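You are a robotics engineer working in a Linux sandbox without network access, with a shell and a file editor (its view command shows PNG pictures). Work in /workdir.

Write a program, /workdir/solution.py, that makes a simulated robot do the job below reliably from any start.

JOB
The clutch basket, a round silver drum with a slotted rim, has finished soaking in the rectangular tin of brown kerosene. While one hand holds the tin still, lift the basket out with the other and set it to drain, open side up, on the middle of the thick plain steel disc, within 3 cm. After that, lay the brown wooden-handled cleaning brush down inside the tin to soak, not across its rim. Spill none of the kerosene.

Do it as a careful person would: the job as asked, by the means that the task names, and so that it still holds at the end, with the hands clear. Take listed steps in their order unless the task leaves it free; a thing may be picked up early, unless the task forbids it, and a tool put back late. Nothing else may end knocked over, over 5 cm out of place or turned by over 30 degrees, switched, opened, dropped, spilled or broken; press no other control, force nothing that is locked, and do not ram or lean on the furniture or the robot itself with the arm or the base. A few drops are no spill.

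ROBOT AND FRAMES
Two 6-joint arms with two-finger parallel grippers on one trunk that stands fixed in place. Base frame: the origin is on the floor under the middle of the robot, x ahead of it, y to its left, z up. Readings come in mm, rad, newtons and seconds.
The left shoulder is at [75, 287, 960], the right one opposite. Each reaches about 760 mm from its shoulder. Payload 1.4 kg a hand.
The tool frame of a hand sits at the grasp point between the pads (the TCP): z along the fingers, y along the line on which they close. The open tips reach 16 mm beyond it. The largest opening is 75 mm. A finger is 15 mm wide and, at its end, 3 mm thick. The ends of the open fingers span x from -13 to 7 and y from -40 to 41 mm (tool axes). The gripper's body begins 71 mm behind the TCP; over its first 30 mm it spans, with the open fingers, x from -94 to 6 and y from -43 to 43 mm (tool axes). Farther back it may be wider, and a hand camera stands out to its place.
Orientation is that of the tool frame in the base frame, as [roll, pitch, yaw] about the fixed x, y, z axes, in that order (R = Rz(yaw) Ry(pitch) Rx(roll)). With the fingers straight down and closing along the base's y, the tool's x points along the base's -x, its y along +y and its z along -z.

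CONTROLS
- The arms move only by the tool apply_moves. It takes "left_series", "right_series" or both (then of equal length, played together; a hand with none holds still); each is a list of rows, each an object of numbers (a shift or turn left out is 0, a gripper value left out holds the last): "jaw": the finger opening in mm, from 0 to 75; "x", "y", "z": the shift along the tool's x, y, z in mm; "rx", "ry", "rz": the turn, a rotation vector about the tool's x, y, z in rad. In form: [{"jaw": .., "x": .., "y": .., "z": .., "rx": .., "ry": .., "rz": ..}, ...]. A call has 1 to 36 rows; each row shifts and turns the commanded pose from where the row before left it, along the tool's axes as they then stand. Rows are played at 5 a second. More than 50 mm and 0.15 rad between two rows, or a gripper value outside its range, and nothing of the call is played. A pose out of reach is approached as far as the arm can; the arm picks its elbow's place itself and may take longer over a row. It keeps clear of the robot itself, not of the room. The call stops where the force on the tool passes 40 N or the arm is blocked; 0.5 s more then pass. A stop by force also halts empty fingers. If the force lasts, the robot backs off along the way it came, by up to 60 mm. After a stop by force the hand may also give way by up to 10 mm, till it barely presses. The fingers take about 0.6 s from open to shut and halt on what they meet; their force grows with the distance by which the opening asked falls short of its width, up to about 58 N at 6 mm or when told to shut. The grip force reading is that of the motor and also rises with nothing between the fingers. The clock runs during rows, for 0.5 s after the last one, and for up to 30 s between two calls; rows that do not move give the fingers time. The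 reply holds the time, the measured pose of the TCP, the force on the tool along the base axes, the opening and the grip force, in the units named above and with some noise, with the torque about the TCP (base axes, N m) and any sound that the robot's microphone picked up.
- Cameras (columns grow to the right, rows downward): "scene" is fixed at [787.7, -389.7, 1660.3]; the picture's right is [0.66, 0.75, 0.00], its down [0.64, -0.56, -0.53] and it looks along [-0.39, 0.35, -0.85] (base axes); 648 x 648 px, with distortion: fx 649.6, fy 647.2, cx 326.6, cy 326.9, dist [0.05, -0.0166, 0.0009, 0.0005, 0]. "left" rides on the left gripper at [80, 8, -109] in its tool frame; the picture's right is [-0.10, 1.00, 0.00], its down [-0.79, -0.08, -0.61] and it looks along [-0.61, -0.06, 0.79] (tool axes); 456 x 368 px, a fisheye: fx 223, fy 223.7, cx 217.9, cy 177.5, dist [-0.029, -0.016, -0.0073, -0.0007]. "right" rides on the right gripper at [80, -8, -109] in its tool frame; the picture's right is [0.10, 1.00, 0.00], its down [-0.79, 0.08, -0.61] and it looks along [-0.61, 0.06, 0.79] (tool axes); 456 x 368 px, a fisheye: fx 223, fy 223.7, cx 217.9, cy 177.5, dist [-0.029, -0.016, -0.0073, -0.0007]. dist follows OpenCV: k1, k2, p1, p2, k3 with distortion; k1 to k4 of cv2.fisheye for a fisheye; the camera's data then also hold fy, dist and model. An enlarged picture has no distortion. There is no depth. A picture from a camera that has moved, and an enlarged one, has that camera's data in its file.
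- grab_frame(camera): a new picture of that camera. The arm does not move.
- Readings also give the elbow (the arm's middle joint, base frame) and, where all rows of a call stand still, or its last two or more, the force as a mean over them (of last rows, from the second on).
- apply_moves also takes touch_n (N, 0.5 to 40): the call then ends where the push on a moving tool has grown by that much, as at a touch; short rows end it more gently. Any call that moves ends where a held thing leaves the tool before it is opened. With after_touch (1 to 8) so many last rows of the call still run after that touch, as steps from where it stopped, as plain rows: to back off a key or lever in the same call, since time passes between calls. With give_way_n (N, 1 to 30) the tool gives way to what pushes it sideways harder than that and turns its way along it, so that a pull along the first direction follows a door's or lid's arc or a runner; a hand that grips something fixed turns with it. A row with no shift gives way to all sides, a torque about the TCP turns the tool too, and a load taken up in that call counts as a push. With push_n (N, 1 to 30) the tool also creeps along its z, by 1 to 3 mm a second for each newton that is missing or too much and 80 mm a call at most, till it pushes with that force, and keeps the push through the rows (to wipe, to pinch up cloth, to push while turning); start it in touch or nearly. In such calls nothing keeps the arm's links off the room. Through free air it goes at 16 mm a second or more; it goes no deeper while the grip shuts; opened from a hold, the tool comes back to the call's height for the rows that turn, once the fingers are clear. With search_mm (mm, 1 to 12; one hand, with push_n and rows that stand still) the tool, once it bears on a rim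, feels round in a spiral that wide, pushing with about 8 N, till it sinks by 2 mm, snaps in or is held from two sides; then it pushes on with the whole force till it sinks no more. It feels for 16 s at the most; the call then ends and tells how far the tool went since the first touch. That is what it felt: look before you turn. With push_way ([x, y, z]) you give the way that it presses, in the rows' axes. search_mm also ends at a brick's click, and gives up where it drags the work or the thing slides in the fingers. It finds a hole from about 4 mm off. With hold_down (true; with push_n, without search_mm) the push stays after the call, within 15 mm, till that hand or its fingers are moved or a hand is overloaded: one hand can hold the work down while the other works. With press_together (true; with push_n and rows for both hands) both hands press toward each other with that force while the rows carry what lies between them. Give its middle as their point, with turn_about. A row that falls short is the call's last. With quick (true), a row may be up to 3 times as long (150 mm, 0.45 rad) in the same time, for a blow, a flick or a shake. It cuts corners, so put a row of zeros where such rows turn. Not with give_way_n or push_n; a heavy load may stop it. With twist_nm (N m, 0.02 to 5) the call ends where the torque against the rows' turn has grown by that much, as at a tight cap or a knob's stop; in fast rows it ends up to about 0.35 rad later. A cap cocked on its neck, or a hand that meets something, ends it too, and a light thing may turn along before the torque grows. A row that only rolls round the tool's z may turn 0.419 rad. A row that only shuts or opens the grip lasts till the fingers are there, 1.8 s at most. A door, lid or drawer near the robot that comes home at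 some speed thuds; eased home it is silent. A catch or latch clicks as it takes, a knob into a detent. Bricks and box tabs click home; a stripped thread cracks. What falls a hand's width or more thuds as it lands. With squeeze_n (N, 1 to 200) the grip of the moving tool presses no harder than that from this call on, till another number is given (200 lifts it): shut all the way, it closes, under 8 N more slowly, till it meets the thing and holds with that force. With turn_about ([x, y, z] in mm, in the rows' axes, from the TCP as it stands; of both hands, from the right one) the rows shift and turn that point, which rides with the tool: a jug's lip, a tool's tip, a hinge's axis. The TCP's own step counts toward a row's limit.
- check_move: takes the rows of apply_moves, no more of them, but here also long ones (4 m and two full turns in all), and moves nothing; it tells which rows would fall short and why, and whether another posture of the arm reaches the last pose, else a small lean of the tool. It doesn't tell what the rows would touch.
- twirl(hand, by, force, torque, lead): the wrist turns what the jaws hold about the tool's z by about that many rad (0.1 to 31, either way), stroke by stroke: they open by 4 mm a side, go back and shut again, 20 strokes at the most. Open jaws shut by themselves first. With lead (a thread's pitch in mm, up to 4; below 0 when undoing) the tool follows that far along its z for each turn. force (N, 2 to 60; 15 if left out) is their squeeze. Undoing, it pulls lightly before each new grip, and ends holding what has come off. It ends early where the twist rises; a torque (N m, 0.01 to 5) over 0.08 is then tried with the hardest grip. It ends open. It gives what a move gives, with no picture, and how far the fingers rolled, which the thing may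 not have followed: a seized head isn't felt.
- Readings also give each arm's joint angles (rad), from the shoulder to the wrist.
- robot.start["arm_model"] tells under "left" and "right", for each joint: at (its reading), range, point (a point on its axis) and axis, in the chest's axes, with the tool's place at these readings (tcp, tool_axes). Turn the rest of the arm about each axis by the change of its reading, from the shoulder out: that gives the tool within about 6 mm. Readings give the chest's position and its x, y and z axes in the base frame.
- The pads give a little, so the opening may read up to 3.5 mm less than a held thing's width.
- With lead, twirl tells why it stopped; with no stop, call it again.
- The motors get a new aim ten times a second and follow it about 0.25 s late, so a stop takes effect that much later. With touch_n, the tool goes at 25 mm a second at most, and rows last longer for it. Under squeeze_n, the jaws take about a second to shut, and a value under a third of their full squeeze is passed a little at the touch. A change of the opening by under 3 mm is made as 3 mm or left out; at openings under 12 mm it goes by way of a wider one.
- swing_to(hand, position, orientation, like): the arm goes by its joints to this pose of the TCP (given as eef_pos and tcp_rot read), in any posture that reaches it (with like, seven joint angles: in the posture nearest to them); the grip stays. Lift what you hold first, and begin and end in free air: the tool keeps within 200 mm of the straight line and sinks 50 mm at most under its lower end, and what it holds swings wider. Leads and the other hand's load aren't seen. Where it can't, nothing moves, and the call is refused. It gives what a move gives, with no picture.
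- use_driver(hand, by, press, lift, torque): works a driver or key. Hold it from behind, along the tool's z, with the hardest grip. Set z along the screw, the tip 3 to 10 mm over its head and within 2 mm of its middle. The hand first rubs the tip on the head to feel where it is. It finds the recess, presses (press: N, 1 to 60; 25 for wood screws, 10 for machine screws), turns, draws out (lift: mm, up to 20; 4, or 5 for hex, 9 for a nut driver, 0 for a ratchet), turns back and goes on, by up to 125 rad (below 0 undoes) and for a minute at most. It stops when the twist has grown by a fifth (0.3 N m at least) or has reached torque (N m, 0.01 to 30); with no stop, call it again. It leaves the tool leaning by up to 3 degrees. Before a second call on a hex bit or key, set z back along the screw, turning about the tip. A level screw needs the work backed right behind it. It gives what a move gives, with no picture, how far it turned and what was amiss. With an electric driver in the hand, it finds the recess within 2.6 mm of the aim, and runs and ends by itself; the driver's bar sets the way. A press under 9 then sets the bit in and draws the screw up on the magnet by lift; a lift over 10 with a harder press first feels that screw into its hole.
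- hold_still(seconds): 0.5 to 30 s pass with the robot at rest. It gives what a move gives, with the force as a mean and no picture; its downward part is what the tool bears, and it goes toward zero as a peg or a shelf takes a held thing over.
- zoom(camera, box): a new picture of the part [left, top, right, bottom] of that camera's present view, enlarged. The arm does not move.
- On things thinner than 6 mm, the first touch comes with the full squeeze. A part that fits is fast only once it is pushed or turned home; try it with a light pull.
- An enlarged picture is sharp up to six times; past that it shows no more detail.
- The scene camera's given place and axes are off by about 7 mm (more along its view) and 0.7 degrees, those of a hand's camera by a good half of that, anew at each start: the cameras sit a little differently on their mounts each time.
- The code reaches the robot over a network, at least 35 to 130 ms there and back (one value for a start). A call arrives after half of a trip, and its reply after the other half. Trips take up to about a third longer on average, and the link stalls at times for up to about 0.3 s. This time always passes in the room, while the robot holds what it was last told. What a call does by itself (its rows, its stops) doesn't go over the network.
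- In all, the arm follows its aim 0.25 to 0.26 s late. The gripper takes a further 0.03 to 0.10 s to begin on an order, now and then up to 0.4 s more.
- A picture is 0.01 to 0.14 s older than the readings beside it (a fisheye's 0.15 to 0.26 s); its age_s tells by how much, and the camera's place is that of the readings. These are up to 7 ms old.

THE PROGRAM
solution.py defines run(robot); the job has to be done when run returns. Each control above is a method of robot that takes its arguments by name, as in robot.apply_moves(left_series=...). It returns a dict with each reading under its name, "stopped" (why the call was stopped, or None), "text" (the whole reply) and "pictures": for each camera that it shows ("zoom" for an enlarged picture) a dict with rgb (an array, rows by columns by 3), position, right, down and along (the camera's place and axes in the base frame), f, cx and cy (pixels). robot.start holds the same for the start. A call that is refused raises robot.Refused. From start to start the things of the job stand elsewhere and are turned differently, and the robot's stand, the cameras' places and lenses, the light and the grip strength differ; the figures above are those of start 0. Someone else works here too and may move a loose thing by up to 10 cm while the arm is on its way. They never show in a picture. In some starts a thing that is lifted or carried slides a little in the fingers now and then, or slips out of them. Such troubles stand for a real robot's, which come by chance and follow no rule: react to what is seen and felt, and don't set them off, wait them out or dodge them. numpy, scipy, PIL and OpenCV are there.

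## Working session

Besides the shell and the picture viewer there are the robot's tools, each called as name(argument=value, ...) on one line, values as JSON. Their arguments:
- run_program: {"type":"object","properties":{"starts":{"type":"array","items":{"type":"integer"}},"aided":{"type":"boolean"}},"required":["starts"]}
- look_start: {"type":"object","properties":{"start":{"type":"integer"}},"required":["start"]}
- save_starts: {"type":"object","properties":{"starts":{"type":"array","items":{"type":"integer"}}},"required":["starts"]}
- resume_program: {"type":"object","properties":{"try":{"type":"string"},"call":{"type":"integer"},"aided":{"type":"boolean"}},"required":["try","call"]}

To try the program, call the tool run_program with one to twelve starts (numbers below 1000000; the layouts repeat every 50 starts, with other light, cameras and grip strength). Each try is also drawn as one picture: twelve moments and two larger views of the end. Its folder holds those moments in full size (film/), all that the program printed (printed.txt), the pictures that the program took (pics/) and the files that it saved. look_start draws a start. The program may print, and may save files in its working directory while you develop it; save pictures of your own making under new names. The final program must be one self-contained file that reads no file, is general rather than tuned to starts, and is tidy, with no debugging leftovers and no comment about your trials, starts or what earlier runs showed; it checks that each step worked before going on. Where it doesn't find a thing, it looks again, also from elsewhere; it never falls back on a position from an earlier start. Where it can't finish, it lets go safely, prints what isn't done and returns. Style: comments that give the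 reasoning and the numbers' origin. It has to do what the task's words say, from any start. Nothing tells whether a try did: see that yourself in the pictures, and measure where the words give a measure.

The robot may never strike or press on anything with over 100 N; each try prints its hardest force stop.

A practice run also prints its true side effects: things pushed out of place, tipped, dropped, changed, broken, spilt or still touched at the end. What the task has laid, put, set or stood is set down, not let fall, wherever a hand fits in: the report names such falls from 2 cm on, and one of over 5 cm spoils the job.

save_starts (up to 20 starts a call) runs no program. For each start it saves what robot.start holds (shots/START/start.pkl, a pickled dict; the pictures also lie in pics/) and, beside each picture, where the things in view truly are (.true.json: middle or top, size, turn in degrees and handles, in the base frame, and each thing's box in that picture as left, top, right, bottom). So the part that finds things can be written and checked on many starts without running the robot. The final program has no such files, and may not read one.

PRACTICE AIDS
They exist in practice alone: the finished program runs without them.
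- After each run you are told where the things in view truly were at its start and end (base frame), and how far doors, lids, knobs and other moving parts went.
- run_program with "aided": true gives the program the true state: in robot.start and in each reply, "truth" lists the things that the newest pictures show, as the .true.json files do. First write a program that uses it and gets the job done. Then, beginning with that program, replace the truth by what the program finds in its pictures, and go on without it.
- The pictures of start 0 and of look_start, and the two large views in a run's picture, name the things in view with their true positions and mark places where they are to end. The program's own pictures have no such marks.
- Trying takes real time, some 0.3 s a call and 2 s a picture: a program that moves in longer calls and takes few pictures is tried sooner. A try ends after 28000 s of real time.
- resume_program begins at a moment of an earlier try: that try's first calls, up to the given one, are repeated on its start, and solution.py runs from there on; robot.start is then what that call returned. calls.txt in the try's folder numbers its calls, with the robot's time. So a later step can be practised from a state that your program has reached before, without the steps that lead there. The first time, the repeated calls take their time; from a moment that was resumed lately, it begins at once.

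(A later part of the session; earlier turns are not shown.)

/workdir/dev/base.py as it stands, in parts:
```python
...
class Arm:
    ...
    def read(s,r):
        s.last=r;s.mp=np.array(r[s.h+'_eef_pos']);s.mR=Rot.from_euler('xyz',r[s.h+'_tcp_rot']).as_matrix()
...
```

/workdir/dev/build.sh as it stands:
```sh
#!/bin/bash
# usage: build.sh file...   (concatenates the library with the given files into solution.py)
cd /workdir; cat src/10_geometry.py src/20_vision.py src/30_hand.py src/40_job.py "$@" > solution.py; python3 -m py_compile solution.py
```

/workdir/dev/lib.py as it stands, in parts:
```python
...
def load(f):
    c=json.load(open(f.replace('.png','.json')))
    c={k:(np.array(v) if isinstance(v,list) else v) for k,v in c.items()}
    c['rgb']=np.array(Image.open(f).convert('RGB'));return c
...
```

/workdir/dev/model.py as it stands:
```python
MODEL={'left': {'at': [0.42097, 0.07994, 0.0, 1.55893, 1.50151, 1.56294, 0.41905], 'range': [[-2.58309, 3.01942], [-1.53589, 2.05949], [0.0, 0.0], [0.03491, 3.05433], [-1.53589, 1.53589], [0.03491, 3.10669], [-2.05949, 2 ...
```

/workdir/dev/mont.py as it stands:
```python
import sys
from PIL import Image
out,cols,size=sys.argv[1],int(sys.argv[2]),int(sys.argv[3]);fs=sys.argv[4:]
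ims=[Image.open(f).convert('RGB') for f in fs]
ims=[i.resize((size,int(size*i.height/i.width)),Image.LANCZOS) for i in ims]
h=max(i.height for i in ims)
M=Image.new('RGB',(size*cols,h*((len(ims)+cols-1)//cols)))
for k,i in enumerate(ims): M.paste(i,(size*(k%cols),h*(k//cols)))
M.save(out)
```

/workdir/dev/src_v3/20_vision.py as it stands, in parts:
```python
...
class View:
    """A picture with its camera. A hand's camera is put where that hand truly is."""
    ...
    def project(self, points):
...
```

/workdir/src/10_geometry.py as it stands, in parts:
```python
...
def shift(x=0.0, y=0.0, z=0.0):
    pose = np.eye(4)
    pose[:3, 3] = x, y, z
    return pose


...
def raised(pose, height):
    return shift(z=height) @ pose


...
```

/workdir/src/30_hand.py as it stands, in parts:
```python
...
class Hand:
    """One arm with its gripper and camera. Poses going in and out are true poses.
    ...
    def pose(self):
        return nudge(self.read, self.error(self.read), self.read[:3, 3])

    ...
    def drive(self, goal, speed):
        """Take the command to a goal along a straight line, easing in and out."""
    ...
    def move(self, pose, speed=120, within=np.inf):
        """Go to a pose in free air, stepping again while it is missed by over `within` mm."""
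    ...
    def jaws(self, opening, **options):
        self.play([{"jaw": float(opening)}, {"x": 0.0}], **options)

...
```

View /workdir/runs/015_start1/film.png

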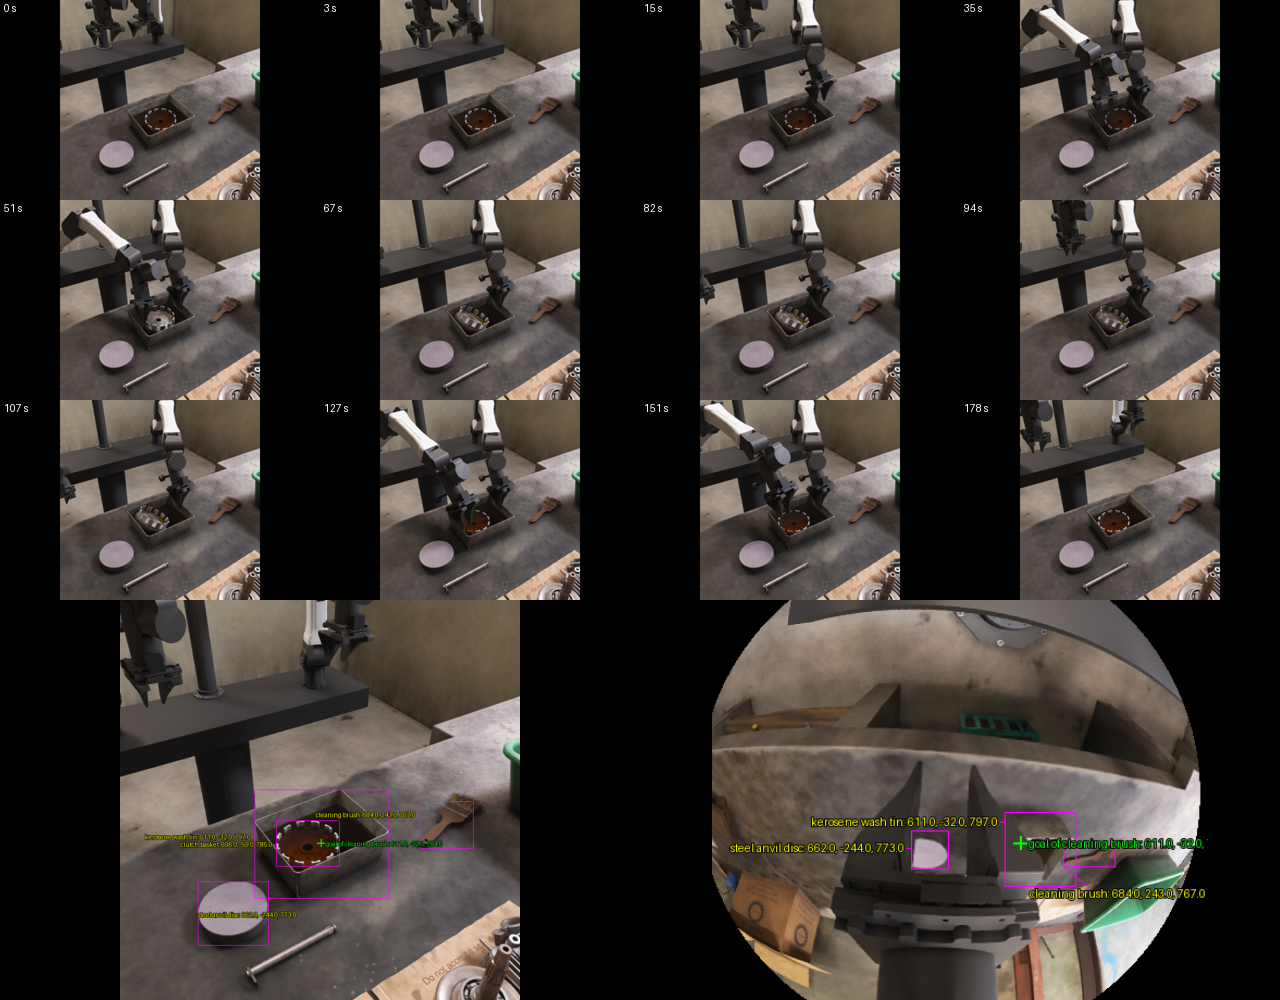

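```bash
cd /workdir && cat > dev/steps.py <<'EOF'
import pickle,sys,numpy as np
np.set_printoptions(precision=1,suppress=True,linewidth=200)
S=pickle.load(open(f'runs/{sys.argv[1]}/steps.pkl','rb'));a,b=float(sys.argv[2]),float(sys.argv[3])
d=np.degrees
for s in S:
    if a<=s['t']<=b: print(f"{s['t']:.1f}",s['name'][0],s['pos'],'miss',s['miss'],'load',d(s['load']),'lag',d(s['aim']-s['after']),'moved',d(s['after']-s['before']))
EOF
python3 dev/steps.py 015_start1 37 60; cut -c1-190 runs/015_start1/log.txt | sed -n '49,62p'
```

```text
37.9 r [598.  -92.  804.9] miss [ 0.1 -0.9 -0.6  0.   0.  -0.1] load [-0.1  0.3  0.5 -0.1  0.2  0.2] lag [-0.  -0.3  0.   0.4  0.1 -0.1] moved [-0.1 -0.2 -0.8  0.8 -0.1 -0.1]
39.5 r [598.  -92.  792.9] miss [ 1.1  0.7  3.4  0.2 -0.3 -0.1] load [-0.1  0.3  0.4  0.   0.2  0.2] lag [ 0.   1.1  0.9 -0.4  0.3 -0. ] moved [ 0.1  0.8  0.5 -1.7  0.1  0. ]
40.4 r [598.  -92.  788.9] miss [ 3.1  0.4  7.1  0.3 -0.8 -0.2] load [-0.1  0.3  0.4  0.   0.2  0.2] lag [-0.   1.4  1.  -0.3  0.  -0.1] moved [-0.1  0.1  0.2 -0.7  0.1  0. ]
41.8 r [598. -92. 797.] miss [ 2.5  0.8  0.2  0.3 -0.7 -0.1] load [-0.1  0.3  0.4  0.   0.2  0.2] lag [ 0.  -0.4 -0.1  1.2 -0.1 -0.1] moved [ 0.1 -0.1 -0.1  0.4 -0.  -0. ]
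43.9 r [598.9 -94.6 807. ] miss [ 0.7  1.5 -8.9  0.2 -0.2 -0. ] load [-0.1  0.3  0.4  0.   0.2  0.2] lag [-0.3 -1.2 -0.6  2.  -0.  -0.3] moved [-0.2 -0.1 -0.2  0.7 -0.2 -0.1]
44.8 r [598.9 -94.6 807. ] miss [-5.8 -3.  -6.2 -0.6  1.4 -0.1] load [-0.2 -0.6 -0.2  1.7  0.2 -0. ] lag [-0.3 -1.3 -1.2  1.3  0.3 -0.3] moved [-0.1 -0.7  0.1  2.4  0.1 -0.1]
45.8 r [598.9 -94.6 807. ] miss [-6.4 -3.2 -4.5 -0.8  1.7 -0. ] load [-0.2 -0.7 -0.9  1.7  0.2 -0.1] lag [-0.1 -1.4 -1.2 -0.3  0.2 -0.2] moved [ 0.   0.1 -0.6  1.  -0.  -0. ]
46.8 r [598.9 -94.6 807. ] miss [-6.1 -3.1 -4.2 -0.8  1.6  0.2] load [-0.2 -0.8 -0.9  0.   0.2 -0.1] lag [-0.1 -1.5 -1.1 -1.8  0.3  0.1] moved [-0.  -0.1  0.1 -0.2 -0.1 -0.2]
48.0 r [600.1 -98.5 822. ] miss [ -7.4  -2.8 -15.8  -1.    2.4   0.5] load [-0.2 -0.9 -0.9 -1.5  0.2 -0.1] lag [-0.3 -2.8 -1.5 -1.9  0.3  0.1] moved [-0.4 -0.1 -0.8  1.4 -0.5 -0.7]
49.1 r [600.1 -98.5 822. ] miss [-4.3 -3.1 -6.  -1.1  1.6  0.5] load [-0.2 -2.2 -1.2 -1.6  0.2 -0.1] lag [-0.1 -3.5 -1.  -3.4  0.5  0.9] moved [-0.  -0.6 -0.8  0.7  0.4 -0.2]
50.1 r [600.1 -98.5 822. ] miss [-2.3 -1.7 -2.6 -0.8  0.8  0.1] load [-0.2 -2.9 -1.2 -3.1  0.2  0.6] lag [-0.1 -3.9 -0.5 -4.3  0.   1.1] moved [ 0.1 -0.4  0.2 -0.6  0.3  0.4]
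51.0 r [600.1 -98.5 822. ] miss [-0.6 -1.6 -0.3 -0.3  0.   0.1] load [-0.2 -3.3 -0.8 -4.   0.2  0.9] lag [-0.2 -3.7 -0.9 -4.1 -0.2  1.4] moved [-0.1 -0.5  0.8 -1.1 -0.2 -0. ]
52.6 r [ 602.2 -104.9  847. ] miss [ -6.4  -5.  -10.3  -0.8   1.6  -0.3] load [-0.2 -3.3 -0.8 -4.   0.1  1.1] lag [-0.2 -4.2 -2.3 -4.  -0.4  0.8] moved [-0.8 -1.4 -1.5  4.5 -0.3 -0.3]
53.7 r [ 602.2 -104.9  847. ] miss [-0.4 -0.3  1.4 -0.2  0.1 -0. ] load [-0.2 -3.6 -2.  -4.  -0.1  1.1] lag [-0.  -4.2 -2.  -4.9 -0.5  0.9] moved [ 0.2 -0.3 -1.5  0.1 -0.1 -0.1]
55.1 r [ 602.2 -104.9  872. ] miss [ 0.7 -0.9  0.9 -0.  -0.2 -0.1] load [-0.2 -3.6 -2.  -4.5 -0.2  1.1] lag [-0.1 -4.1 -2.5 -4.  -0.5  1.2] moved [-0.1 -1.2 -3.3  4.1  0.  -0.1]
56.3 r [ 602.2 -104.9  900. ] miss [ 9.4  8.  11.1  2.4 -2.4  0.3] load [-0.2 -3.6 -2.1 -4.3 -0.3  1.1] lag [-0.1 -2.9 -1.1 -2.4  0.7  0.8] moved [ 0.1 -0.3 -7.2  4.7 -1.3  0.5]
58.1 r [618.5 -92.4 935. ] miss [ 0.1 -1.3 -4.2 -0.   0.2 -0.2] load [-0.1  0.3  0.4  0.   0.2  0.2] lag [ 0.   0.2 -0.4  0.6  0.2  0.1] moved [-0.1  0.   0.8 -0.6 -0.   0.1]
117.2 #34 spot basket right m0.73 [609.6 -62.  806. ] y-2 p-0 r0 hand [ 0.2 -0.  -3.7 -0.2  0.3 -0. ] T[606.0, -59.0, 785.0] y-92.0 s0
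117.2 right plan [ 623.2 -119.6  798.9] az13 t38
120.6 #35 spot tin right m0.66 [617.7 -33.8 835. ] y-0 p-0 r0 hand [-0.1  0.1  2.1  0.1 -0.6  0. ] T[611.0, -32.0, 797.0] y-90.0 s0
120.6 #36 spot basket right m0.78 [611.  -63.9 806. ] y-2 p-0 r0 hand [-0.1  0.1 -3.5 -0.   0.5  0. ] T[606.0, -59.0, 785.0] y-92.0 s0
124.9 #37 spot tin right m0.45 [614.7 -32.9 835. ] y-0 p-0 r0 hand [ 0.2 -0.1  1.6  0.1 -0.1 -0.1] T[611.0, -32.0, 797.0] y-90.0 s0
124.9 #38 spot basket right m0.64 [609.2 -62.2 806. ] y-2 p-0 r0 hand [ 0.1  0.1 -0.6 -0.   0.5  0. ] T[606.0, -59.0, 785.0] y-92.0 s0
127.0   ! lower something is in the way of the right hand
130.9 right plan [ 623.  -119.9  798.9] az13 t38
132.5 #39 spot tin right m0.68 [617.6 -33.3 835. ] y0 p-0 r0 hand [-0.2  0.   2.4 -0.  -0.4  0. ] T[611.0, -32.0, 797.0] y-90.0 s0
132.5 #40 spot basket right m0.78 [610.6 -63.3 806. ] y-2 p-0 r0 hand [-0.1  0.1 -3.7 -0.   0.5  0. ] T[606.0, -59.0, 785.0] y-92.0 s0
136.8 #41 spot tin right m0.50 [615.9 -33.6 835. ] y-0 p-0 r0 hand [ 0.1  0.   2.   0.3 -0.1 -0. ] T[611.0, -32.0, 797.0] y-90.0 s0
136.8 #42 spot basket right m0.63 [609.8 -63.3 806. ] y-2 p-0 r0 hand [ 0.   0.  -1.5 -0.   0.1 -0. ] T[606.0, -59.0, 785.0] y-92.0 s0
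139.3   ! lower something is in the way of the right hand
142.3 right plan [ 623.5 -121.   798.9] az13 t38
```

```bash
cd /workdir && grep -H "held basket" runs/01[35]_*/log.txt | sed 's/runs.//;s/.log.txt//' | cut -c1-170; echo; grep -B4 -A6 "left the tool" runs/015_start12/log.txt | grep -v "! move" | cut -c1-170;  grep -H "right touch\|right grip" runs/01[35]_*/log.txt | sed 's/runs.//;s/.log.txt//' | awk '{printf "%s %s %s %s | ", $1,$2,$4,$5} NR%6==0{print ""}'
```

```text
013_start1: 63.5 #11 held basket m0.28 [ 662.8 -246.4  908.7] y-0 p4 r0 slid [ 0.7 -0.2 -1.4  0.3  4.  -0.3] open 5.3 T[657.0, -243.0, 881.0] y-92.0 s2
013_start13: 68.0 #13 held basket m0.31 [ 623.7 -258.6  903.8] y0 p-3 r-2 slid [-0.3 -0.3 -1.7 -1.6 -3.3  0.4] open 5.4 T[627.0, -261.0, 875.0] y-90.0 s3
013_start13: 70.5 #15 held basket m0.28 [ 615.9 -253.9  910.3] y1 p-3 r-1 slid [ 0.1 -0.4  2.7 -0.8 -3.5  0.3] open 5.4 T[619.0, -255.0, 882.0] y-90.0 s5
013_start17: 55.0 #10 held basket m0.35 [ 622.6 -261.4  902.9] y1 p-0 r-1 slid [-0.2  0.3 -4.9 -0.3 -0.8 -0.1] open 5.2 T[621.0, -263.0, 885.0] y-91.0 s0
013_start2:111.3 #21 held basket m0.21 [ 612.4 -334.1  906.3] y3 p-0 r-1 slid [-1.9  1.  -5.9 -1.1 -1.6 -0.1] open 5.4 T[615.0, -334.0, 891.0] y-89.0 s1
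013_start2:116.0 #23 held basket m0.16 [ 603.6 -323.   906.2] y3 p-2 r-1 slid [-2.6  0.9 -4.4 -0.8 -3.4  0. ] open 5.4 T[607.0, -324.0, 881.0] y-90.0 s2
013_start2:126.0 #25 held basket m0.16 [ 603.3 -320.3  907.4] y3 p-2 r-1 slid [-3.   0.9 -4.6 -0.8 -3.6  0.1] open 5.4 T[607.0, -320.0, 881.0] y-89.0 s1
015_start11: 60.9 #13 held basket m0.25 [ 560.8 -203.6  905.1] y-1 p-3 r-1 slid [-0.  -0.2  3.  -0.4 -3.3  0.2] open 5.3 T[555.0, -205.0, 876.0] y-92.0 s3
015_start12: 58.1 #13 held basket m0.20 [ 662.4 -352.3  912.5] y-0 p3 r-0 slid [-2.7  1.8  1.7  0.2  2.7  0.5] open 5.2 T[659.0, -355.0, 884.0] y-90.0 s1
015_start12: 59.6 #15 held basket m0.27 [ 677.9 -357.   903.4] y-1 p-1 r-1 slid [ 0.6 -1.1 -5.9 -0.8 -0.9 -0.2] open 5.2 T[672.0, -357.0, 880.0] y-91.0 s1
015_start2:138.3 #17 held basket m0.21 [ 617.9 -335.   913.9] y1 p-4 r-1 slid [-2.5  0.8 -2.6 -1.4 -4.2  0.2] open 5.4 T[622.0, -337.0, 901.0] y-91.0 s4
015_start2:140.8 #19 held basket m0.22 [ 609.6 -322.6  911.3] y1 p-4 r-1 slid [-2.1  0.7 -2.2 -1.4 -4.2  0.2] open 5.4 T[613.0, -323.0, 889.0] y-91.0 s4
015_start27: 61.9 #13 held basket m0.29 [ 442.6 -290.7  909.6] y-4 p-1 r-0 slid [ 0.7 -1.1 -3.6 -0.3 -1.3 -0.1] open 5.2 T[438.0, -286.0, 894.0] y-91.0 s2
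015_start27: 63.6 #15 held basket m0.28 [ 434.2 -288.2  911.1] y-4 p-0 r-0 slid [-0.1 -0.5  0.2 -0.   0.1  0.2] open 5.2 T[429.0, -284.0, 887.0] y-92.0 s1
015_start3: 85.6 #16 held basket m0.18 [ 613.  -270.9  895.8] y-0 p0 r-1 slid [-0.7  1.  -4.8 -0.8  0.3 -0.1] open 5.4 T[611.0, -271.0, 879.0] y-94.0 s1
015_start3: 87.3 #18 held basket m0.12 [ 615.3 -288.8  895.9] y-0 p1 r-1 slid [-0.4  0.5 -4.8 -0.5  0.6  0.1] open 5.4 T[614.0, -288.0, 874.0] y-94.0 s2
015_start30: 65.8 #13 held basket m0.23 [ 625.1 -316.4  909. ] y0 p-4 r-1 slid [-4.2  1.5 -3.2 -0.7 -3.8  0.4] open 5.3 T[628.0, -319.0, 887.0] y-91.0 s1
015_start32: 65.9 #12 held basket m0.31 [ 461.7 -199.6  908.8] y-2 p-0 r-0 slid [-1.5  0.2 -0.5  0.  -0.1 -0.3] open 5.5 T[464.0, -201.0, 888.0] y-91.0 s0

110.4 left touch -3.8 [-1.   0.4 -3.8  0.2  0.   0.1]
112.9 left grip 20.3
116.6 #23 held brush m0.63 [631.4 190.  898.6] y174 p-1 r0 slid [-1.  -0.1 -1.5 -0.2 -0.  -0.2] open 20.3 T[617.0, 196.0, 893.0] y175.0 s2
116.6 left plan [477.9 309.7 776. ] az95 t36
127.8   ! play the left hand stopped short: stopped in row 3 (left hand): the held thing left the tool; the commanded pose is now the measured one
127.8   ! lower the left hand stopped short: stopped in row 3 (left hand): the held thing left the tool; the commanded pose is now the measured one
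129.9 left release [472.8 310.8 802.6] az95 t36
132.0 #24 spot brush left m0.45 [481.4 297.1 761.2] y-86 p0 r-2 hand [-0.1 -0.4  1.3 -0.3 -0.  -0. ] T[481.0, 285.0, 767.0] y-85.0 s1
134.4 left plan [477.9 346.9 765.6] az-86 t41
145.2 #25 spot brush left m0.66 [478.9 288.5 772.5] y-86 p-1 r0 hand [ 0.   0.1  1.2 -0.1  0.   0. ] T[481.0, 285.0, 767.0] y-85.0 s1
145.2 left plan [475.4 338.5 775.8] az-86 t42
150.6 #26 spot brush left m0.67 [479.7 281.6 772.5] y-86 p-1 r0 hand [-0.  -0.   0.9 -0.4  0.1  0. ] T[481.0, 285.0, 767.0] y-85.0 s1
013_start1: 40.6 touch -2.7 | 013_start1: 43.3 grip 5.3 | 013_start1: 72.2 touch 6.0 | 013_start13: 43.2 touch -2.8 | 013_start13: 45.7 grip 6.1 | 013_start13: 77.5 touch 7.4 | 
013_start17: 30.9 touch -3.0 | 013_start17: 33.6 grip 5.2 | 013_start17: 63.1 touch 0.9 | 013_start2: 47.1 touch 3.8 | 013_start2: 49.9 grip 5.4 | 013_start2: 78.3 touch -8.7 | 
013_start2: 80.8 grip 5.4 | 013_start2:136.0 right 5.9 [ | 015_start1: 40.4 touch -2.9 | 015_start1: 42.9 grip 5.3 | 015_start11: 35.6 touch 0.1 | 015_start11: 38.0 grip 5.3 | 
015_start11: 69.7 touch 6.5 | 015_start12: 36.7 touch -4.2 | 015_start12: 38.8 grip 5.5 | 015_start12: 67.9 touch 1.8 | 015_start2: 44.9 touch -9.6 | 015_start2: 47.2 grip 5.4 | 
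015_start2: 86.3 touch 5.1 | 015_start2:112.6 right -4.9 [ | 015_start2:115.1 right 6.5  | 015_start2:148.3 right 7.2 [ | 015_start27: 38.8 touch -8.2 | 015_start27: 41.2 grip 5.2 | 
015_start27: 69.8 touch 1.4 | 015_start3: 59.2 touch 7.3 | 015_start3: 61.8 grip 6.7 | 015_start3: 92.8 touch 4.4 | 015_start30: 42.9 touch -4.6 | 015_start30: 45.4 grip 5.3 | 
015_start30: 73.5 touch 6.4 | 015_start32: 39.6 touch -6.3 | 015_start32: 42.2 grip 5.5 | 015_start32: 72.3 touch 1.3 | 
```

```bash
cd /workdir && grep -n "^[0-9]* \(4[0-9]\|5[0-9]\)\.[0-9] s" runs/015_start1/calls.txt | cut -d: -f2 | tr '\n' ';'; cat > dev/exp6.py <<'EOF'

np.set_printoptions(precision=1,suppress=True,linewidth=170)
def run(robot):
    robot.start.setdefault('arm_model',MODEL)
    R=Hand(robot,'right')
    def see(tag,zoom=True):
        r=robot.grab_frame(camera='scene');T={t['name'].split()[-1]:t for t in r['truth']}['basket']
        print(tag,r['t'],R.pose[:3,3],R.opening,r['right_grip_force'],T['centre'],T['tilt'],T['yaw'])
        if zoom:
            c=View(r['pictures']['scene']).project(R.pose[:3,3]);robot.zoom(camera='scene',box=[int(c[0]-45),int(c[1]-55),int(c[0]+75),int(c[1]+65)])
            robot.grab_frame(camera='right')
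    see('start')
    for k in range(3):
        robot.hold_still(seconds=2);see('wait',False)
    for k in range(3):
        try: R.drive(raised(R.command,10),60)
        except Trouble as e: print(e)
        see('up',k==2)
    for k in range(6):
        robot.hold_still(seconds=5);see('wait',k==5)
EOF
dev/build.sh dev/model.py dev/exp6.py
```

```text
31 40.4 s apply_moves;32 41.8 s apply_moves;33 42.9 s apply_moves;34 43.9 s apply_moves;35 44.8 s apply_moves;36 45.8 s apply_moves;37 46.8 s apply_moves;38 48.0 s apply_moves;39 49.1 s apply_moves;40 50.1 s apply_moves;41 51.0 s apply_moves;42 52.6 s apply_moves;43 53.7 s apply_moves;44 55.1 s apply_moves;45 56.3 s apply_moves;46 57.1 s apply_moves;47 58.1 s apply_moves;48 59.2 s apply_moves;
```

resume_program(try="015_start1", call=44, aided=true)

```text
start 1: the program crashed; ended at 55 s after 1 calls; force stops 0; side effects: basket is still touched; wash tin is still touched; picture: runs/016_start1/film.png
truly, at the start (base frame, mm): clutch basket middle [610.0, -30.0, 785.0], turned -90.0 degrees; kerosene wash tin middle [610.0, -30.0, 797.0], turned -90.0 degrees; steel anvil disc middle [662.0, -244.0, 773.0], turned 113.0 degrees; cleaning brush middle [684.0, 243.0, 767.0], turned 105.0 degrees
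truly, at the end (base frame, mm): clutch basket middle [613.0, -46.0, 856.0], turned -93.0 degrees; kerosene wash tin middle [611.0, -31.0, 797.0], turned -90.0 degrees; steel anvil disc middle [662.0, -244.0, 773.0], turned 113.0 degrees; cleaning brush middle [684.0, 243.0, 767.0], turned 105.0 degrees; gear shift shaft middle [789.0, -193.0, 766.0], turned -90.0 degrees; cylinder head middle [1017.0, 93.0, 806.0], turned -93.0 degrees; main bearing ring middle [1032.0, -74.0, 886.0], turned to 0.0 degrees (shut 0.0, open 360.0); crankshaft middle [1032.0, -74.0, 883.0], turned -90.0 degrees; lower bearing ring middle [1032.0, -74.0, 816.0], turned to 0.0 degrees (shut 0.0, open 360.0); flywheel rotor middle [1032.0, -74.0, 786.0], turned -90.0 degrees; connecting rod middle [1041.0, -111.0, 851.0], turned to 0.0 degrees (shut 0.0, open 360.0)
truly, parts that move: main bearing ring turns from 0 (shut) to 360 (open) degrees: 0 at the start, 0 to 0 on the way, 0 at the end; lower bearing ring turns from 0 (shut) to 360 (open) degrees: 0 at the start, 0 to 0 on the way, 0 at the end; connecting rod turns from 0 (shut) to 360 (open) degrees: 0 at the start, 0 to 0 on the way, 0 at the end
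Traceback (most recent call last):
  File "solution.py", line 1215, in run
    see('start')
    ~~~^^^^^^^^^
  File "solution.py", line 1211, in see
    print(tag,r['t'],R.pose[:3,3],R.opening,r['right_grip_force'],T['centre'],T['tilt'],T['yaw'])
              ~^^^^^
KeyError: 't'
```

```bash
cd /workdir && sed -i "s/r\['t'\],//; s/r\['right_grip_force'\],//" dev/exp6.py && dev/build.sh dev/model.py dev/exp6.py
```

```text
(no output)
```

resume_program(try="015_start1", call=44, aided=true)

```text
start 1: the program ran to its end; ended at 100 s after 31 calls; force stops 0; side effects: wash tin is still touched; basket was dropped, not set down; clutch basket was let fall 6 cm into its place; picture: runs/017_start1/film.png
truly, at the start (base frame, mm): clutch basket middle [610.0, -30.0, 785.0], turned -90.0 degrees; kerosene wash tin middle [610.0, -30.0, 797.0], turned -90.0 degrees; steel anvil disc middle [662.0, -244.0, 773.0], turned 113.0 degrees; cleaning brush middle [684.0, 243.0, 767.0], turned 105.0 degrees
truly, at the end (base frame, mm): clutch basket middle [606.0, -67.0, 818.0], turned -84.0 degrees; kerosene wash tin middle [611.0, -31.0, 797.0], turned -90.0 degrees; steel anvil disc middle [662.0, -244.0, 773.0], turned 113.0 degrees; cleaning brush middle [684.0, 243.0, 767.0], turned 105.0 degrees; gear shift shaft middle [789.0, -193.0, 766.0], turned -90.0 degrees; main bearing ring middle [1032.0, -74.0, 886.0], turned to 0.0 degrees (shut 0.0, open 360.0); crankshaft middle [1032.0, -74.0, 883.0], turned -90.0 degrees; cylinder head middle [1017.0, 93.0, 806.0], turned -93.0 degrees; connecting rod middle [1041.0, -111.0, 851.0], turned to 0.0 degrees (shut 0.0, open 360.0); lower bearing ring middle [1032.0, -74.0, 816.0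], turned to 0.0 degrees (shut 0.0, open 360.0); flywheel rotor middle [1032.0, -74.0, 786.0], turned -90.0 degrees
truly, parts that move: main bearing ring turns from 0 (shut) to 360 (open) degrees: 0 at the start, 0 to 0 on the way, 0 at the end; lower bearing ring turns from 0 (shut) to 360 (open) degrees: 0 at the start, 0 to 0 on the way, 0 at the end; connecting rod turns from 0 (shut) to 360 (open) degrees: 0 at the start, 0 to 0 on the way, 0 at the end
start [ 604.  -103.5  875.8] 5.3 [613.0, -46.0, 856.0] 2 -93.0
wait [ 604.  -103.5  875.8] 5.3 [613.0, -46.0, 856.0] 2 -93.0
wait [ 604.  -103.5  875.8] 5.3 [613.0, -46.0, 857.0] 2 -93.0
wait [ 604.  -103.5  875.8] 5.3 [614.0, -46.0, 857.0] 2 -93.0
up [ 602.7 -103.9  883.3] 5.3 [612.0, -47.0, 863.0] 2 -93.0
up [ 602.5 -104.6  895.1] 5.3 [611.0, -47.0, 875.0] 2 -93.0
the right hand stopped short: stopped in row 2 (right hand): the held thing left the tool; the commanded pose is now the measured one
up [619.3 -92.7 950.4] 0.0 [606.0, -67.0, 818.0] 33 -84.0
wait [619.3 -92.7 950.4] 0.0 [606.0, -67.0, 818.0] 33 -84.0
wait [619.3 -92.7 950.4] 0.0 [606.0, -67.0, 818.0] 33 -84.0
wait [619.3 -92.7 950.4] 0.0 [606.0, -67.0, 818.0] 33 -84.0
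wait [619.3 -92.7 950.4] 0.0 [606.0, -67.0, 818.0] 33 -84.0
wait [619.3 -92.7 950.4] 0.0 [606.0, -67.0, 818.0] 33 -84.0
wait [619.3 -92.7 950.4] 0.0 [606.0, -67.0, 818.0] 33 -84.0
```

```bash
cd /workdir && ls runs/017_start1/pics | grep -v json | tr '\n' ' '; python3 dev/mont.py dev/a.png 2 560 $(ls runs/017_start1/pics/*zoom.png | head -2) $(ls runs/017_start1/pics/*right.png | head -2)
```

```text
056_scene.png 057_zoom.png 058_right.png 060_scene.png 062_scene.png 064_scene.png 066_scene.png 068_scene.png 070_scene.png 071_zoom.png 072_right.png 075_scene.png 078_scene.png 081_scene.png 084_scene.png 087_scene.png 090_scene.png 091_zoom.png 092_right.png 
```

View /workdir/dev/a.png

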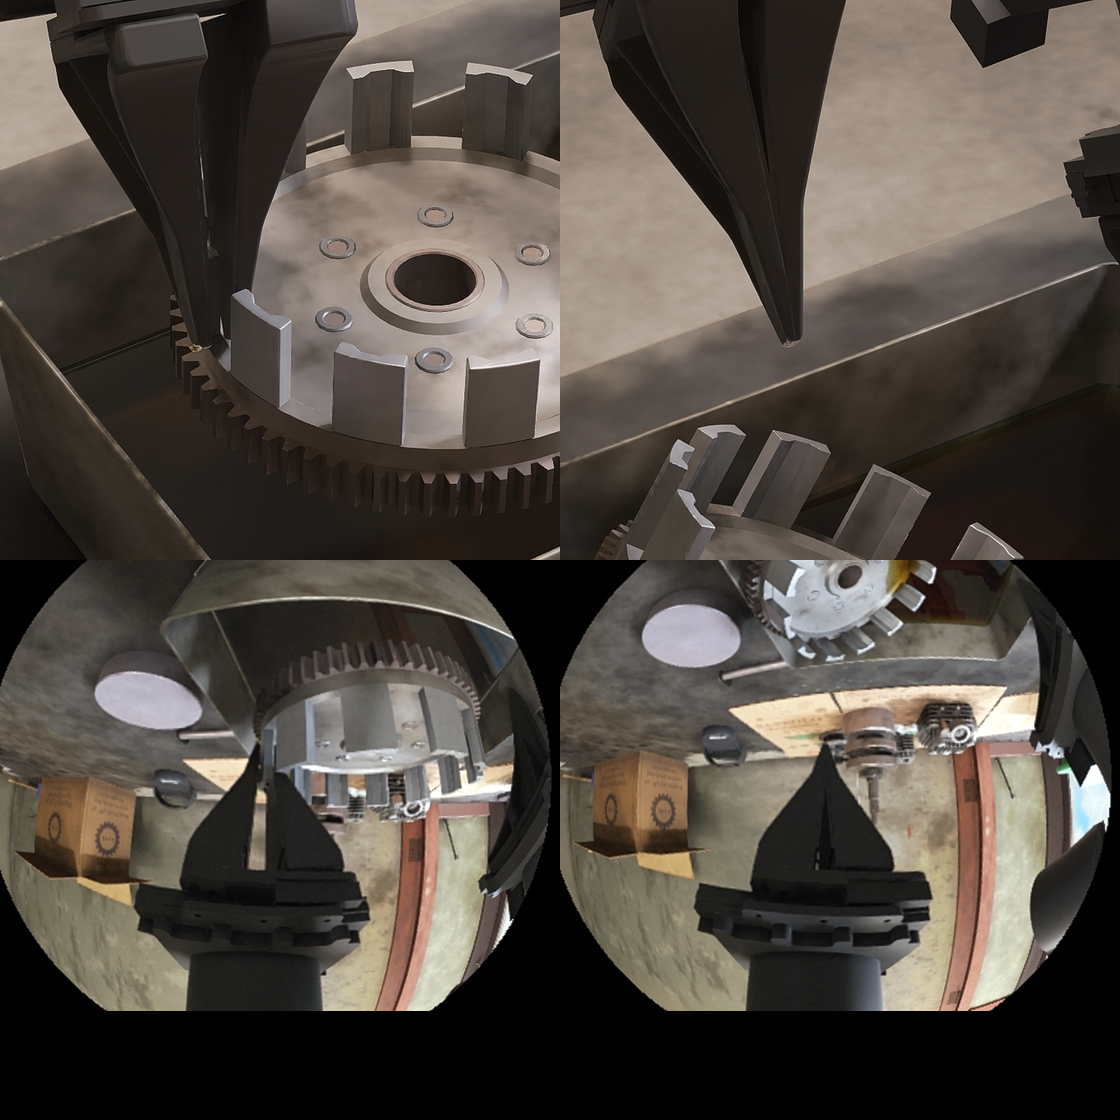

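```bash
cd /workdir && python3 - <<'EOF'
s=open('dev/exp6.py').read()
s=s.replace("""    for k in range(3):
        robot.hold_still(seconds=2);see('wait',False)
    for k in range(3):
        try: R.drive(raised(R.command,10),60)
        except Trouble as e: print(e)
        see('up',k==2)
    for k in range(6):
        robot.hold_still(seconds=5);see('wait',k==5)
""","""    L=Hand(robot,'left');L.jaws(30);L.move(raised(L.pose,60));L.move(shift(-40,120,20)@L.pose)
    see('left away',False)
    for k in range(10):
        try: R.drive(raised(R.command,5),60)
        except Trouble as e: print(e);see('lost',False);break
        see('up',False)
""").replace("see('start')","see('start',False)")
open('dev/exp6.py','w').write(s)
EOF
dev/build.sh dev/model.py dev/exp6.py
```

```text
(no output)
```

resume_program(try="015_start1", call=44, aided=true)

```text
start 1: the program ran to its end; ended at 65 s after 15 calls; force stops 0; side effects: basket was dropped, not set down; clutch basket was let fall 5 cm into its place; picture: runs/018_start1/film.png
truly, at the start (base frame, mm): clutch basket middle [610.0, -30.0, 785.0], turned -90.0 degrees; kerosene wash tin middle [610.0, -30.0, 797.0], turned -90.0 degrees; steel anvil disc middle [662.0, -244.0, 773.0], turned 113.0 degrees; cleaning brush middle [684.0, 243.0, 767.0], turned 105.0 degrees
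truly, at the end (base frame, mm): clutch basket middle [601.0, -70.0, 819.0], turned -94.0 degrees; kerosene wash tin middle [611.0, -33.0, 797.0], turned -91.0 degrees; steel anvil disc middle [662.0, -244.0, 773.0], turned 113.0 degrees; cleaning brush middle [684.0, 243.0, 767.0], turned 105.0 degrees; gear shift shaft middle [789.0, -193.0, 766.0], turned -90.0 degrees; main bearing ring middle [1032.0, -74.0, 886.0], turned to 0.0 degrees (shut 0.0, open 360.0); crankshaft middle [1032.0, -74.0, 883.0], turned -90.0 degrees; connecting rod middle [1041.0, -111.0, 851.0], turned to 0.0 degrees (shut 0.0, open 360.0); lower bearing ring middle [1032.0, -74.0, 816.0], turned to 0.0 degrees (shut 0.0, open 360.0); flywheel rotor middle [1032.0, -74.0, 786.0], turned -90.0 degrees
truly, parts that move: main bearing ring turns from 0 (shut) to 360 (open) degrees: 0 at the start, 0 to 0 on the way, 0 at the end; lower bearing ring turns from 0 (shut) to 360 (open) degrees: 0 at the start, 0 to 0 on the way, 0 at the end; connecting rod turns from 0 (shut) to 360 (open) degrees: 0 at the start, 0 to 0 on the way, 0 at the end
start [ 604.  -103.5  875.8] 5.3 [613.0, -46.0, 856.0] 2 -93.0
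left away [ 604.  -103.5  875.8] 5.3 [613.0, -46.0, 857.0] 2 -93.0
up [ 603.2 -104.3  879.5] 5.3 [612.0, -46.0, 859.0] 2 -93.0
up [ 603.3 -104.5  884.4] 5.3 [612.0, -46.0, 864.0] 2 -93.0
up [ 603.  -104.3  890.9] 5.3 [612.0, -47.0, 870.0] 2 -93.0
up [ 602.2 -104.4  896.1] 5.3 [611.0, -47.0, 876.0] 2 -93.0
the right hand stopped short: stopped in row 2 (right hand): the held thing left the tool; the commanded pose is now the measured one
lost [619.8 -92.1 947.4] 0.0 [601.0, -70.0, 819.0] 33 -94.0
```

```bash
cd /workdir && cut -c1-170 runs/015_start2/log.txt | sed -n '/right plan/,/left release/p' | head -40; echo; cut -c1-170 runs/015_start3/log.txt | sed -n '/right plan/,/right grip/p'
```

```text
 24.1 right plan [595.1 -50.3 798.6] az-15 t42
 30.0 #7 spot tin right m0.24 [550.3  40.5 835. ] y-79 p-0 r0 hand [-0.2  0.4 -0.4  0.4  0.2  0.2] T[610.0, 20.0, 797.0] y-90.0 s0
 30.0 #8 spot basket right m0.63 [612.3  12.6 806. ] y1 p-0 r0 hand [-0.8 -2.2  0.1  4.2 -3.1 -0.5] T[610.0, 20.0, 785.0] y-90.0 s0
 35.1 #9 spot tin right m0.30 [616.4  18.8 835. ] y1 p-0 r0 hand [ 0.   0.2  2.5  0.1 -0.2  0.2] T[610.0, 20.0, 797.0] y-90.0 s0
 35.1 #10 spot basket right m0.61 [610.1  12.9 806. ] y1 p-0 r0 hand [ 0.1 -0.  -1.8 -0.   0.  -0.1] T[610.0, 20.0, 785.0] y-90.0 s0
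 40.6 right lowered [596.  -44.6 804.6] az-14 t42 [ 0.1 -0.2 -1.4 -0.2  0.3  0.1]
 44.9 right touch -9.6 [ 3.4  2.5 -9.6  0.8 -1.3  0.1]
 47.2 right grip 5.4
 51.3 right MISS [597.4 -45.5 800. ] az-14 t42 [-5.9 -3.  -4.6 -0.9  1.6  0.1] [-0.1 -1.  -1.8 -0.9 -0.3  0.2]
 64.4 right MISS [603.1 -48.9 865. ] az-14 t42 [ 5.8  2.7  7.1  1.  -1.8  0. ] [-0.1 -2.8 -3.1 -4.8  0.6  1.4]
 64.4   ! move the right hand does not reach that far
 67.9 right MISS [575.1 -48.9 900. ] az-14 t42 [-4.2 -3.1 -9.9 -1.1  1.3 -0.1] [-0.1 -1.2 -4.9 -3.7  0.9  1.4]
 72.0 right MISS [603.1 -48.9 865. ] az-14 t42 [ 4.1  0.6  3.5  0.7 -1.5 -0.4] [-0.1 -0.7 -6.4 -1.7  0.6  1.4]
 76.3 right lowered [603.1 -48.9 840. ] az-14 t42 [ 0.9  0.3 -1.3 -0.1  0.1  0.1]
 81.6 right lowered [599.5 -46.8 815. ] az-14 t42 [ 0.5  0.3 -2.   0.1 -0.  -0.1]
 83.7 right lowered [597.4 -45.5 800. ] az-14 t42 [ 1.3  0.9  2.4  0.1 -0.3  0.1]
 84.7 right lowered [596.  -44.6 800. ] az-14 t42 [ 1.1  0.6  0.8  0.2 -0.2 -0.1]
 86.3 right touch 5.1 [ 4.2  2.2  5.1  0.5 -1.5  0.1]
 88.8 right release [599.5 -43.5 795.1] az-14 t43
 92.2 #11 spot tin right m0.32 [611.5  19.  835. ] y1 p-0 r0 hand [ 0.1  0.  -0.1 -0.   0.1 -0. ] T[610.0, 20.0, 797.0] y-90.0 s0
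 92.2 #12 spot basket right m0.62 [611.  14. 806.] y1 p-0 r0 hand [ 0.   0.  -1.2  0.2  0.   0. ] T[611.0, 20.0, 785.0] y-90.0 s0
 94.1 right plan [596.9 -43.6 797.6] az-14 t50
 96.8 #13 spot tin right m0.29 [611.   17.6 835. ] y1 p-0 r0 hand [ 0.4  0.2  3.6  0.4 -0.5  0.1] T[610.0, 20.0, 797.0] y-90.0 s0
 96.8 #14 spot basket right m0.65 [613.4  13.3 806. ] y1 p-0 r0 hand [-0.2  0.   1.3  0.4 -0.3  0.1] T[611.0, 20.0, 785.0] y-90.0 s0
 99.9 #15 spot tin right m0.25 [613.9  17.7 835. ] y1 p-0 r0 hand [ 0.2  0.2  3.3  0.2 -0.5  0.2] T[610.0, 20.0, 797.0] y-90.0 s0
 99.9 #16 spot basket right m0.57 [612.3  13.8 806. ] y1 p-0 r0 hand [ 0.1 -0.   0.8  0.2  0.1 -0. ] T[611.0, 20.0, 785.0] y-90.0 s0
110.1 right MISS [597.5 -43.6 803.6] az-14 t50 [ 2.4  1.9  6.1  0.3 -0.8  0. ] [-0.  -0.1 -0.3  0.1 -0.1 -0. ]
110.1 right lowered [597.5 -43.6 803.6] az-14 t50 [ 2.4  1.9  6.1  0.3 -0.8  0. ]
112.6 right touch -4.9 [ 1.5  1.5 -4.9  0.2 -0.4  0. ]
115.1 right grip 6.5
119.4 right MISS [598.5 -44.6 803.7] az-14 t50 [-5.2 -2.7 -3.9 -1.2  1.6  0.3] [-0.  -2.6 -1.1 -2.4  0.5  0.4]
128.8 right plan [ 604.1 -394.   814.8] az-14 t50
138.3 #17 held basket m0.21 [ 617.9 -335.   913.9] y1 p-4 r-1 slid [-2.5  0.8 -2.6 -1.4 -4.2  0.2] open 5.4 T[622.0, -337.0, 901.0] y-91.0 s4
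138.3 #18 spot disc right m0.69 [ 612.1 -322.7  786. ] y-1 p-0 r0 hand [ 0.4 -0.6  8.   0.6 -0.2 -0.1] T[612.0, -326.0, 773.0] y150.0 s0
138.3 right plan [ 597.4 -380.6  814.8] az-14 t50
140.8 #19 held basket m0.22 [ 609.6 -322.6  911.3] y1 p-4 r-1 slid [-2.1  0.7 -2.2 -1.4 -4.2  0.2] open 5.4 T[613.0, -323.0, 889.0] y-91.0 s4
140.8 #20 spot disc right m0.87 [ 613.6 -324.2  786. ] y-1 p-0 r0 hand [ 0.2  0.1  0.8 -0.   0.5 -0. ] T[612.0, -326.0, 773.0] y150.0 s0
146.9 right lowered [ 598.4 -381.9  824.8] az-15 t50 [-0.2 -0.4 -2.3 -0.1  0.1  0. ]
148.3 right touch 7.2 [ 8.8 -0.2  7.2  0.3 -2.7 -0.2]
151.3 right release [ 606.2 -381.7  821.3] az-15 t52

 20.2 right plan [632.5  29.8 797.1] az15 t54
 28.1 #6 spot tin right m0.33 [616.6  69.5 835. ] y-1 p-0 r0 hand [ 0.9  0.2  7.3  0.7 -1.7 -0.2] T[611.0, 70.0, 797.0] y-90.0 s0
 28.1 #7 spot basket right m0.56 [619.   75.2 806. ] y-1 p-0 r0 hand [-0.9  4.3  6.8  2.3 -0.7  0.5] T[611.0, 70.0, 785.0] y-90.0 s0
 28.1 right plan [633.8  17.8 797.1] az14 t54
 32.2 #8 spot tin right m0.38 [613.7  77.  835. ] y-3 p-0 r0 hand [ 0.  -0.1  0.  -0.2 -0.   0. ] T[611.0, 70.0, 797.0] y-90.0 s0
 32.2 #9 spot basket right m0.61 [619.5  71.1 806. ] y-0 p-0 r0 hand [-0.   0.1 -1.  -0.3 -0.2  0. ] T[611.0, 70.0, 785.0] y-90.0 s0
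 35.5 #10 spot tin right m0.20 [611.   75.3 835. ] y-2 p-0 r0 hand [ 0.2  0.1  1.   0.1 -0.1 -0.1] T[611.0, 70.0, 797.0] y-90.0 s0
 35.5 #11 spot basket right m0.66 [619.   68.7 806. ] y0 p-0 r0 hand [ 0.   0.2  2.3 -0.8 -0.3 -0.1] T[611.0, 70.0, 785.0] y-90.0 s0
 41.5   ! lower something is in the way of the right hand
 45.9 right plan [604.1  11.3 796.4] az-15 t58
 49.3 #12 spot tin right m0.18 [614.8  72.5 835. ] y-1 p-0 r0 hand [-0.1  0.3 -2.8  0.1  0.2 -0.1] T[611.0, 70.0, 797.0] y-90.0 s0
 49.3 #13 spot basket right m0.62 [615.7  68.4 806. ] y0 p-0 r0 hand [ 0.2  0.  -0.8 -0.1 -0.1 -0. ] T[611.0, 70.0, 785.0] y-90.0 s0
 51.4 #14 spot tin right m0.27 [614.6  75.2 835. ] y-0 p-0 r0 hand [-0.1  0.1 -3.3  0.1  0.3 -0.2] T[611.0, 70.0, 797.0] y-90.0 s0
 51.4 #15 spot basket right m0.60 [618.   66.2 806. ] y0 p-0 r0 hand [-0.1  0.1  0.4  0.  -0.1  0. ] T[611.0, 70.0, 785.0] y-90.0 s0
 58.0 right lowered [602.9   8.9 802.4] az-15 t58 [ 0.8 -0.   1.9  0.1 -0.2 -0. ]
 59.2 right touch 7.3 [ 4.3  1.8  7.3  0.3 -1.3 -0.2]
 61.8 right grip 6.7
 76.2 right plan [ 600.4 -324.8  828. ] az-15 t58
 85.6 #16 held basket m0.18 [ 613.  -270.9  895.8] y-0 p0 r-1 slid [-0.7  1.  -4.8 -0.8  0.3 -0.1] open 5.4 T[611.0, -271.0, 879.0] y-94.0 s1
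 85.6 #17 spot disc right m0.72 [ 614.8 -288.1  786. ] y-1 p-0 r0 hand [-0.4 -0.1  4.7  0.5  0.5  0.1] T[605.0, -290.0, 773.0] y153.0 s0
 85.6 right plan [ 601.9 -341.3  828. ] az-15 t58
 87.3 #18 held basket m0.12 [ 615.3 -288.8  895.9] y-0 p1 r-1 slid [-0.4  0.5 -4.8 -0.5  0.6  0.1] open 5.4 T[614.0, -288.0, 874.0] y-94.0 s2
 87.3 #19 spot disc right m0.72 [ 615.4 -288.8  786. ] y-1 p-0 r0 hand [-0.   0.   0.4 -0.   0.   0. ] T[605.0, -290.0, 773.0] y153.0 s0
 91.6 right lowered [ 602.5 -342.   838. ] az-15 t58 [-1.2  0.2 -2.4  0.1  0.3  0.1]
 92.8 right touch 4.4 [ 6.1  0.1  4.4  0.  -2.   0.1]
 97.0 right release [ 607.6 -341.1  830.8] az-14 t60
 98.6 right MISS [ 607.6 -341.1  870.8] az-14 t60 [-1.1  0.1 -8.2  0.   0.7 -0.1] [-0.1 -0.3 -0.1  0.2 -0.2  0. ]
100.0 #20 spot basket right m0.44 [ 624.9 -286.8  829. ] y-2 p-0 r0 hand [-0.2 -0.1 -0.4 -0.2 -0.2  0.2] T[620.0, -287.0, 808.0] y-93.0 s0
100.0 #21 spot disc right m0.00 [ 687.9 -233.8  786. ] y-1 p-0 r0 hand [0. 0. 0. 0. 0. 0.] T[605.0, -290.0, 773.0] y153.0 s0
106.2 left release [599.6 174.1 822.3] az-1 t25
110.2 #22 spot tin left m0.55 [621.1  68.9 835. ] y-1 p-0 r0 hand [0.  0.  0.2 0.1 0.2 0. ] T[611.0, 69.0, 797.0] y-91.0 s0
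112.0 left plan [516.1 385.4 776.9] az51 t25
120.0 #23 spot brush left m0.54 [496.8 359.5 772.5] y-129 p-1 r0 hand [ 0.   0.  -0.5  0.2 -0.1  0. ] T[489.0, 348.0, 767.0] y-129.0 s1
122.7 #24 spot brush left m0.60 [494.5 357.5 772.5] y-129 p-1 r0 hand [ 0.1  0.1 -1.1  0.4 -0.3  0. ] T[489.0, 348.0, 767.0] y-129.0 s1
126.2 left lowered [513.6 380.7 782.9] az51 t25 [-2.   0.3  1.1 -0.2 -0.   0.1]
127.5 left touch 6.1 [-1.6  0.2  6.1 -0.1 -0.  -0.2]
130.0 left grip 20.2
133.4 #25 held brush m0.65 [495.2 358.  888.2] y-130 p2 r1 slid [-1.7 -0.9 -2.9  2.2 -1.9 -0.1] open 20.2 T[490.0, 349.0, 883.0] y-129.0 s2
133.4 left plan [470.  358.7 785.4] az110 t23
145.4 left lowered [470.  358.7 795.4] az110 t23 [ 1.8  0.6  1.1 -0.  -0.2  0.1]
147.0 left touch -0.0 [ 4.9 -0.8 -0.  -0.2 -0.9 -0.1]
150.1 left release [474.6 358.4 785.7] az110 t23
151.7 left MISS [474.6 358.4 825.7] az110 t23 [-4.  -1.4 -5.9 -0.1  0.8 -0. ] [ 0.1 -0.  -0.1 -0.  -0.1  0.1]
153.7 #26 spot brush left m0.63 [486.9 331.  772.5] y-70 p-1 r0 hand [-0.1 -0.2  0.5  0.5  0.3 -0. ] T[491.0, 319.0, 767.0] y-70.0 s1
155.8 left plan [476.8 359.3 776.1] az-70 t42
166.7 #27 spot brush left m0.69 [496.2 311.1 772.5] y-70 p-1 r0 hand [ 0.1 -0.2 -3.1 -0.2 -0.1 -0. ] T[491.0, 319.0, 767.0] y-70.0 s1
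166.7 left plan [485.9 339.3 776.1] az-70 t42
170.7 #28 spot brush left m0.64 [496.3 312.3 772.5] y-70 p-1 r0 hand [-0.  -0.1 -2.8 -0.1  0.1  0. ] T[491.0, 319.0, 767.0] y-70.0 s1
173.1 #29 spot brush left m0.68 [493.8 313.2 772.5] y-70 p-1 r0 hand [ 0.2 -0.1 -0.  -0.3 -0.1  0. ] T[491.0, 319.0, 767.0] y-70.0 s1
178.9 left lowered [483.6 341.5 782.1] az-70 t42 [-0.9 -0.1 -1.9  0.1  0.5 -0.1]
180.2 left touch 2.2 [-1.5 -0.5  2.2 -0.6  0.2  0.3]
182.9 left grip 20.2
186.5 #30 held brush m0.36 [494.6 310.1 891. ] y-70 p0 r0 slid [ 1.1 -2.9 -2.5  0.8  0.1  0.1] open 19.8 T[491.0, 320.0, 888.0] y-70.0 s1
186.5 left plan [573.6 130.5 863. ] az-56 t32
190.7 #31 held brush m0.30 [591.5 104.9 902.1] y-56 p10 r-0 slid [-0.2  0.1 -0.5  0.4  0.1 -0.1] open 19.8 T[585.0, 112.0, 901.0] y-56.0 s10
190.7 #32 spot tin left m0.52 [618.   61.9 835. ] y-1 p-0 r0 hand [ 0.  -0.   1.3 -0.2 -0.2  0.2] T[611.0, 69.0, 797.0] y-91.0 s0
195.2 left lowered [570.8 123.6 863.3] az-56 t32 [-0.7 -0.1 -2.1  0.1  0.3  0.1]
201.2 left lowered [582.8 105.6 814.3] az-56 t32 [-0.1  0.3 -1.4  0.2  0.1  0. ]
204.0 left release [582.5 105.5 813.2] az-56 t32
205.6 left MISS [582.5 105.5 853.2] az-56 t32 [-1.6 -0.8 -6.3  0.4  0.6 -0.1] [ 0.1 -0.6  0.6 -0.6  0.2  0.3]
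207.2 #33 spot tin left m0.55 [617.7  58.9 835. ] y-1 p-0 r0 hand [ 0.   0.2  2.8 -0.4  0.2  0. ] T[611.0, 69.0, 797.0] y-91.0 s0
207.2 #34 spot brush left m0.50 [599.4  80.9 789.4] y-57 p-7 r1 hand [ 0.  -0.  -2.4 -0.   0.1  0.1] T[595.0, 88.0, 780.0] y-57.0 s7
213.6 cpu 32
```

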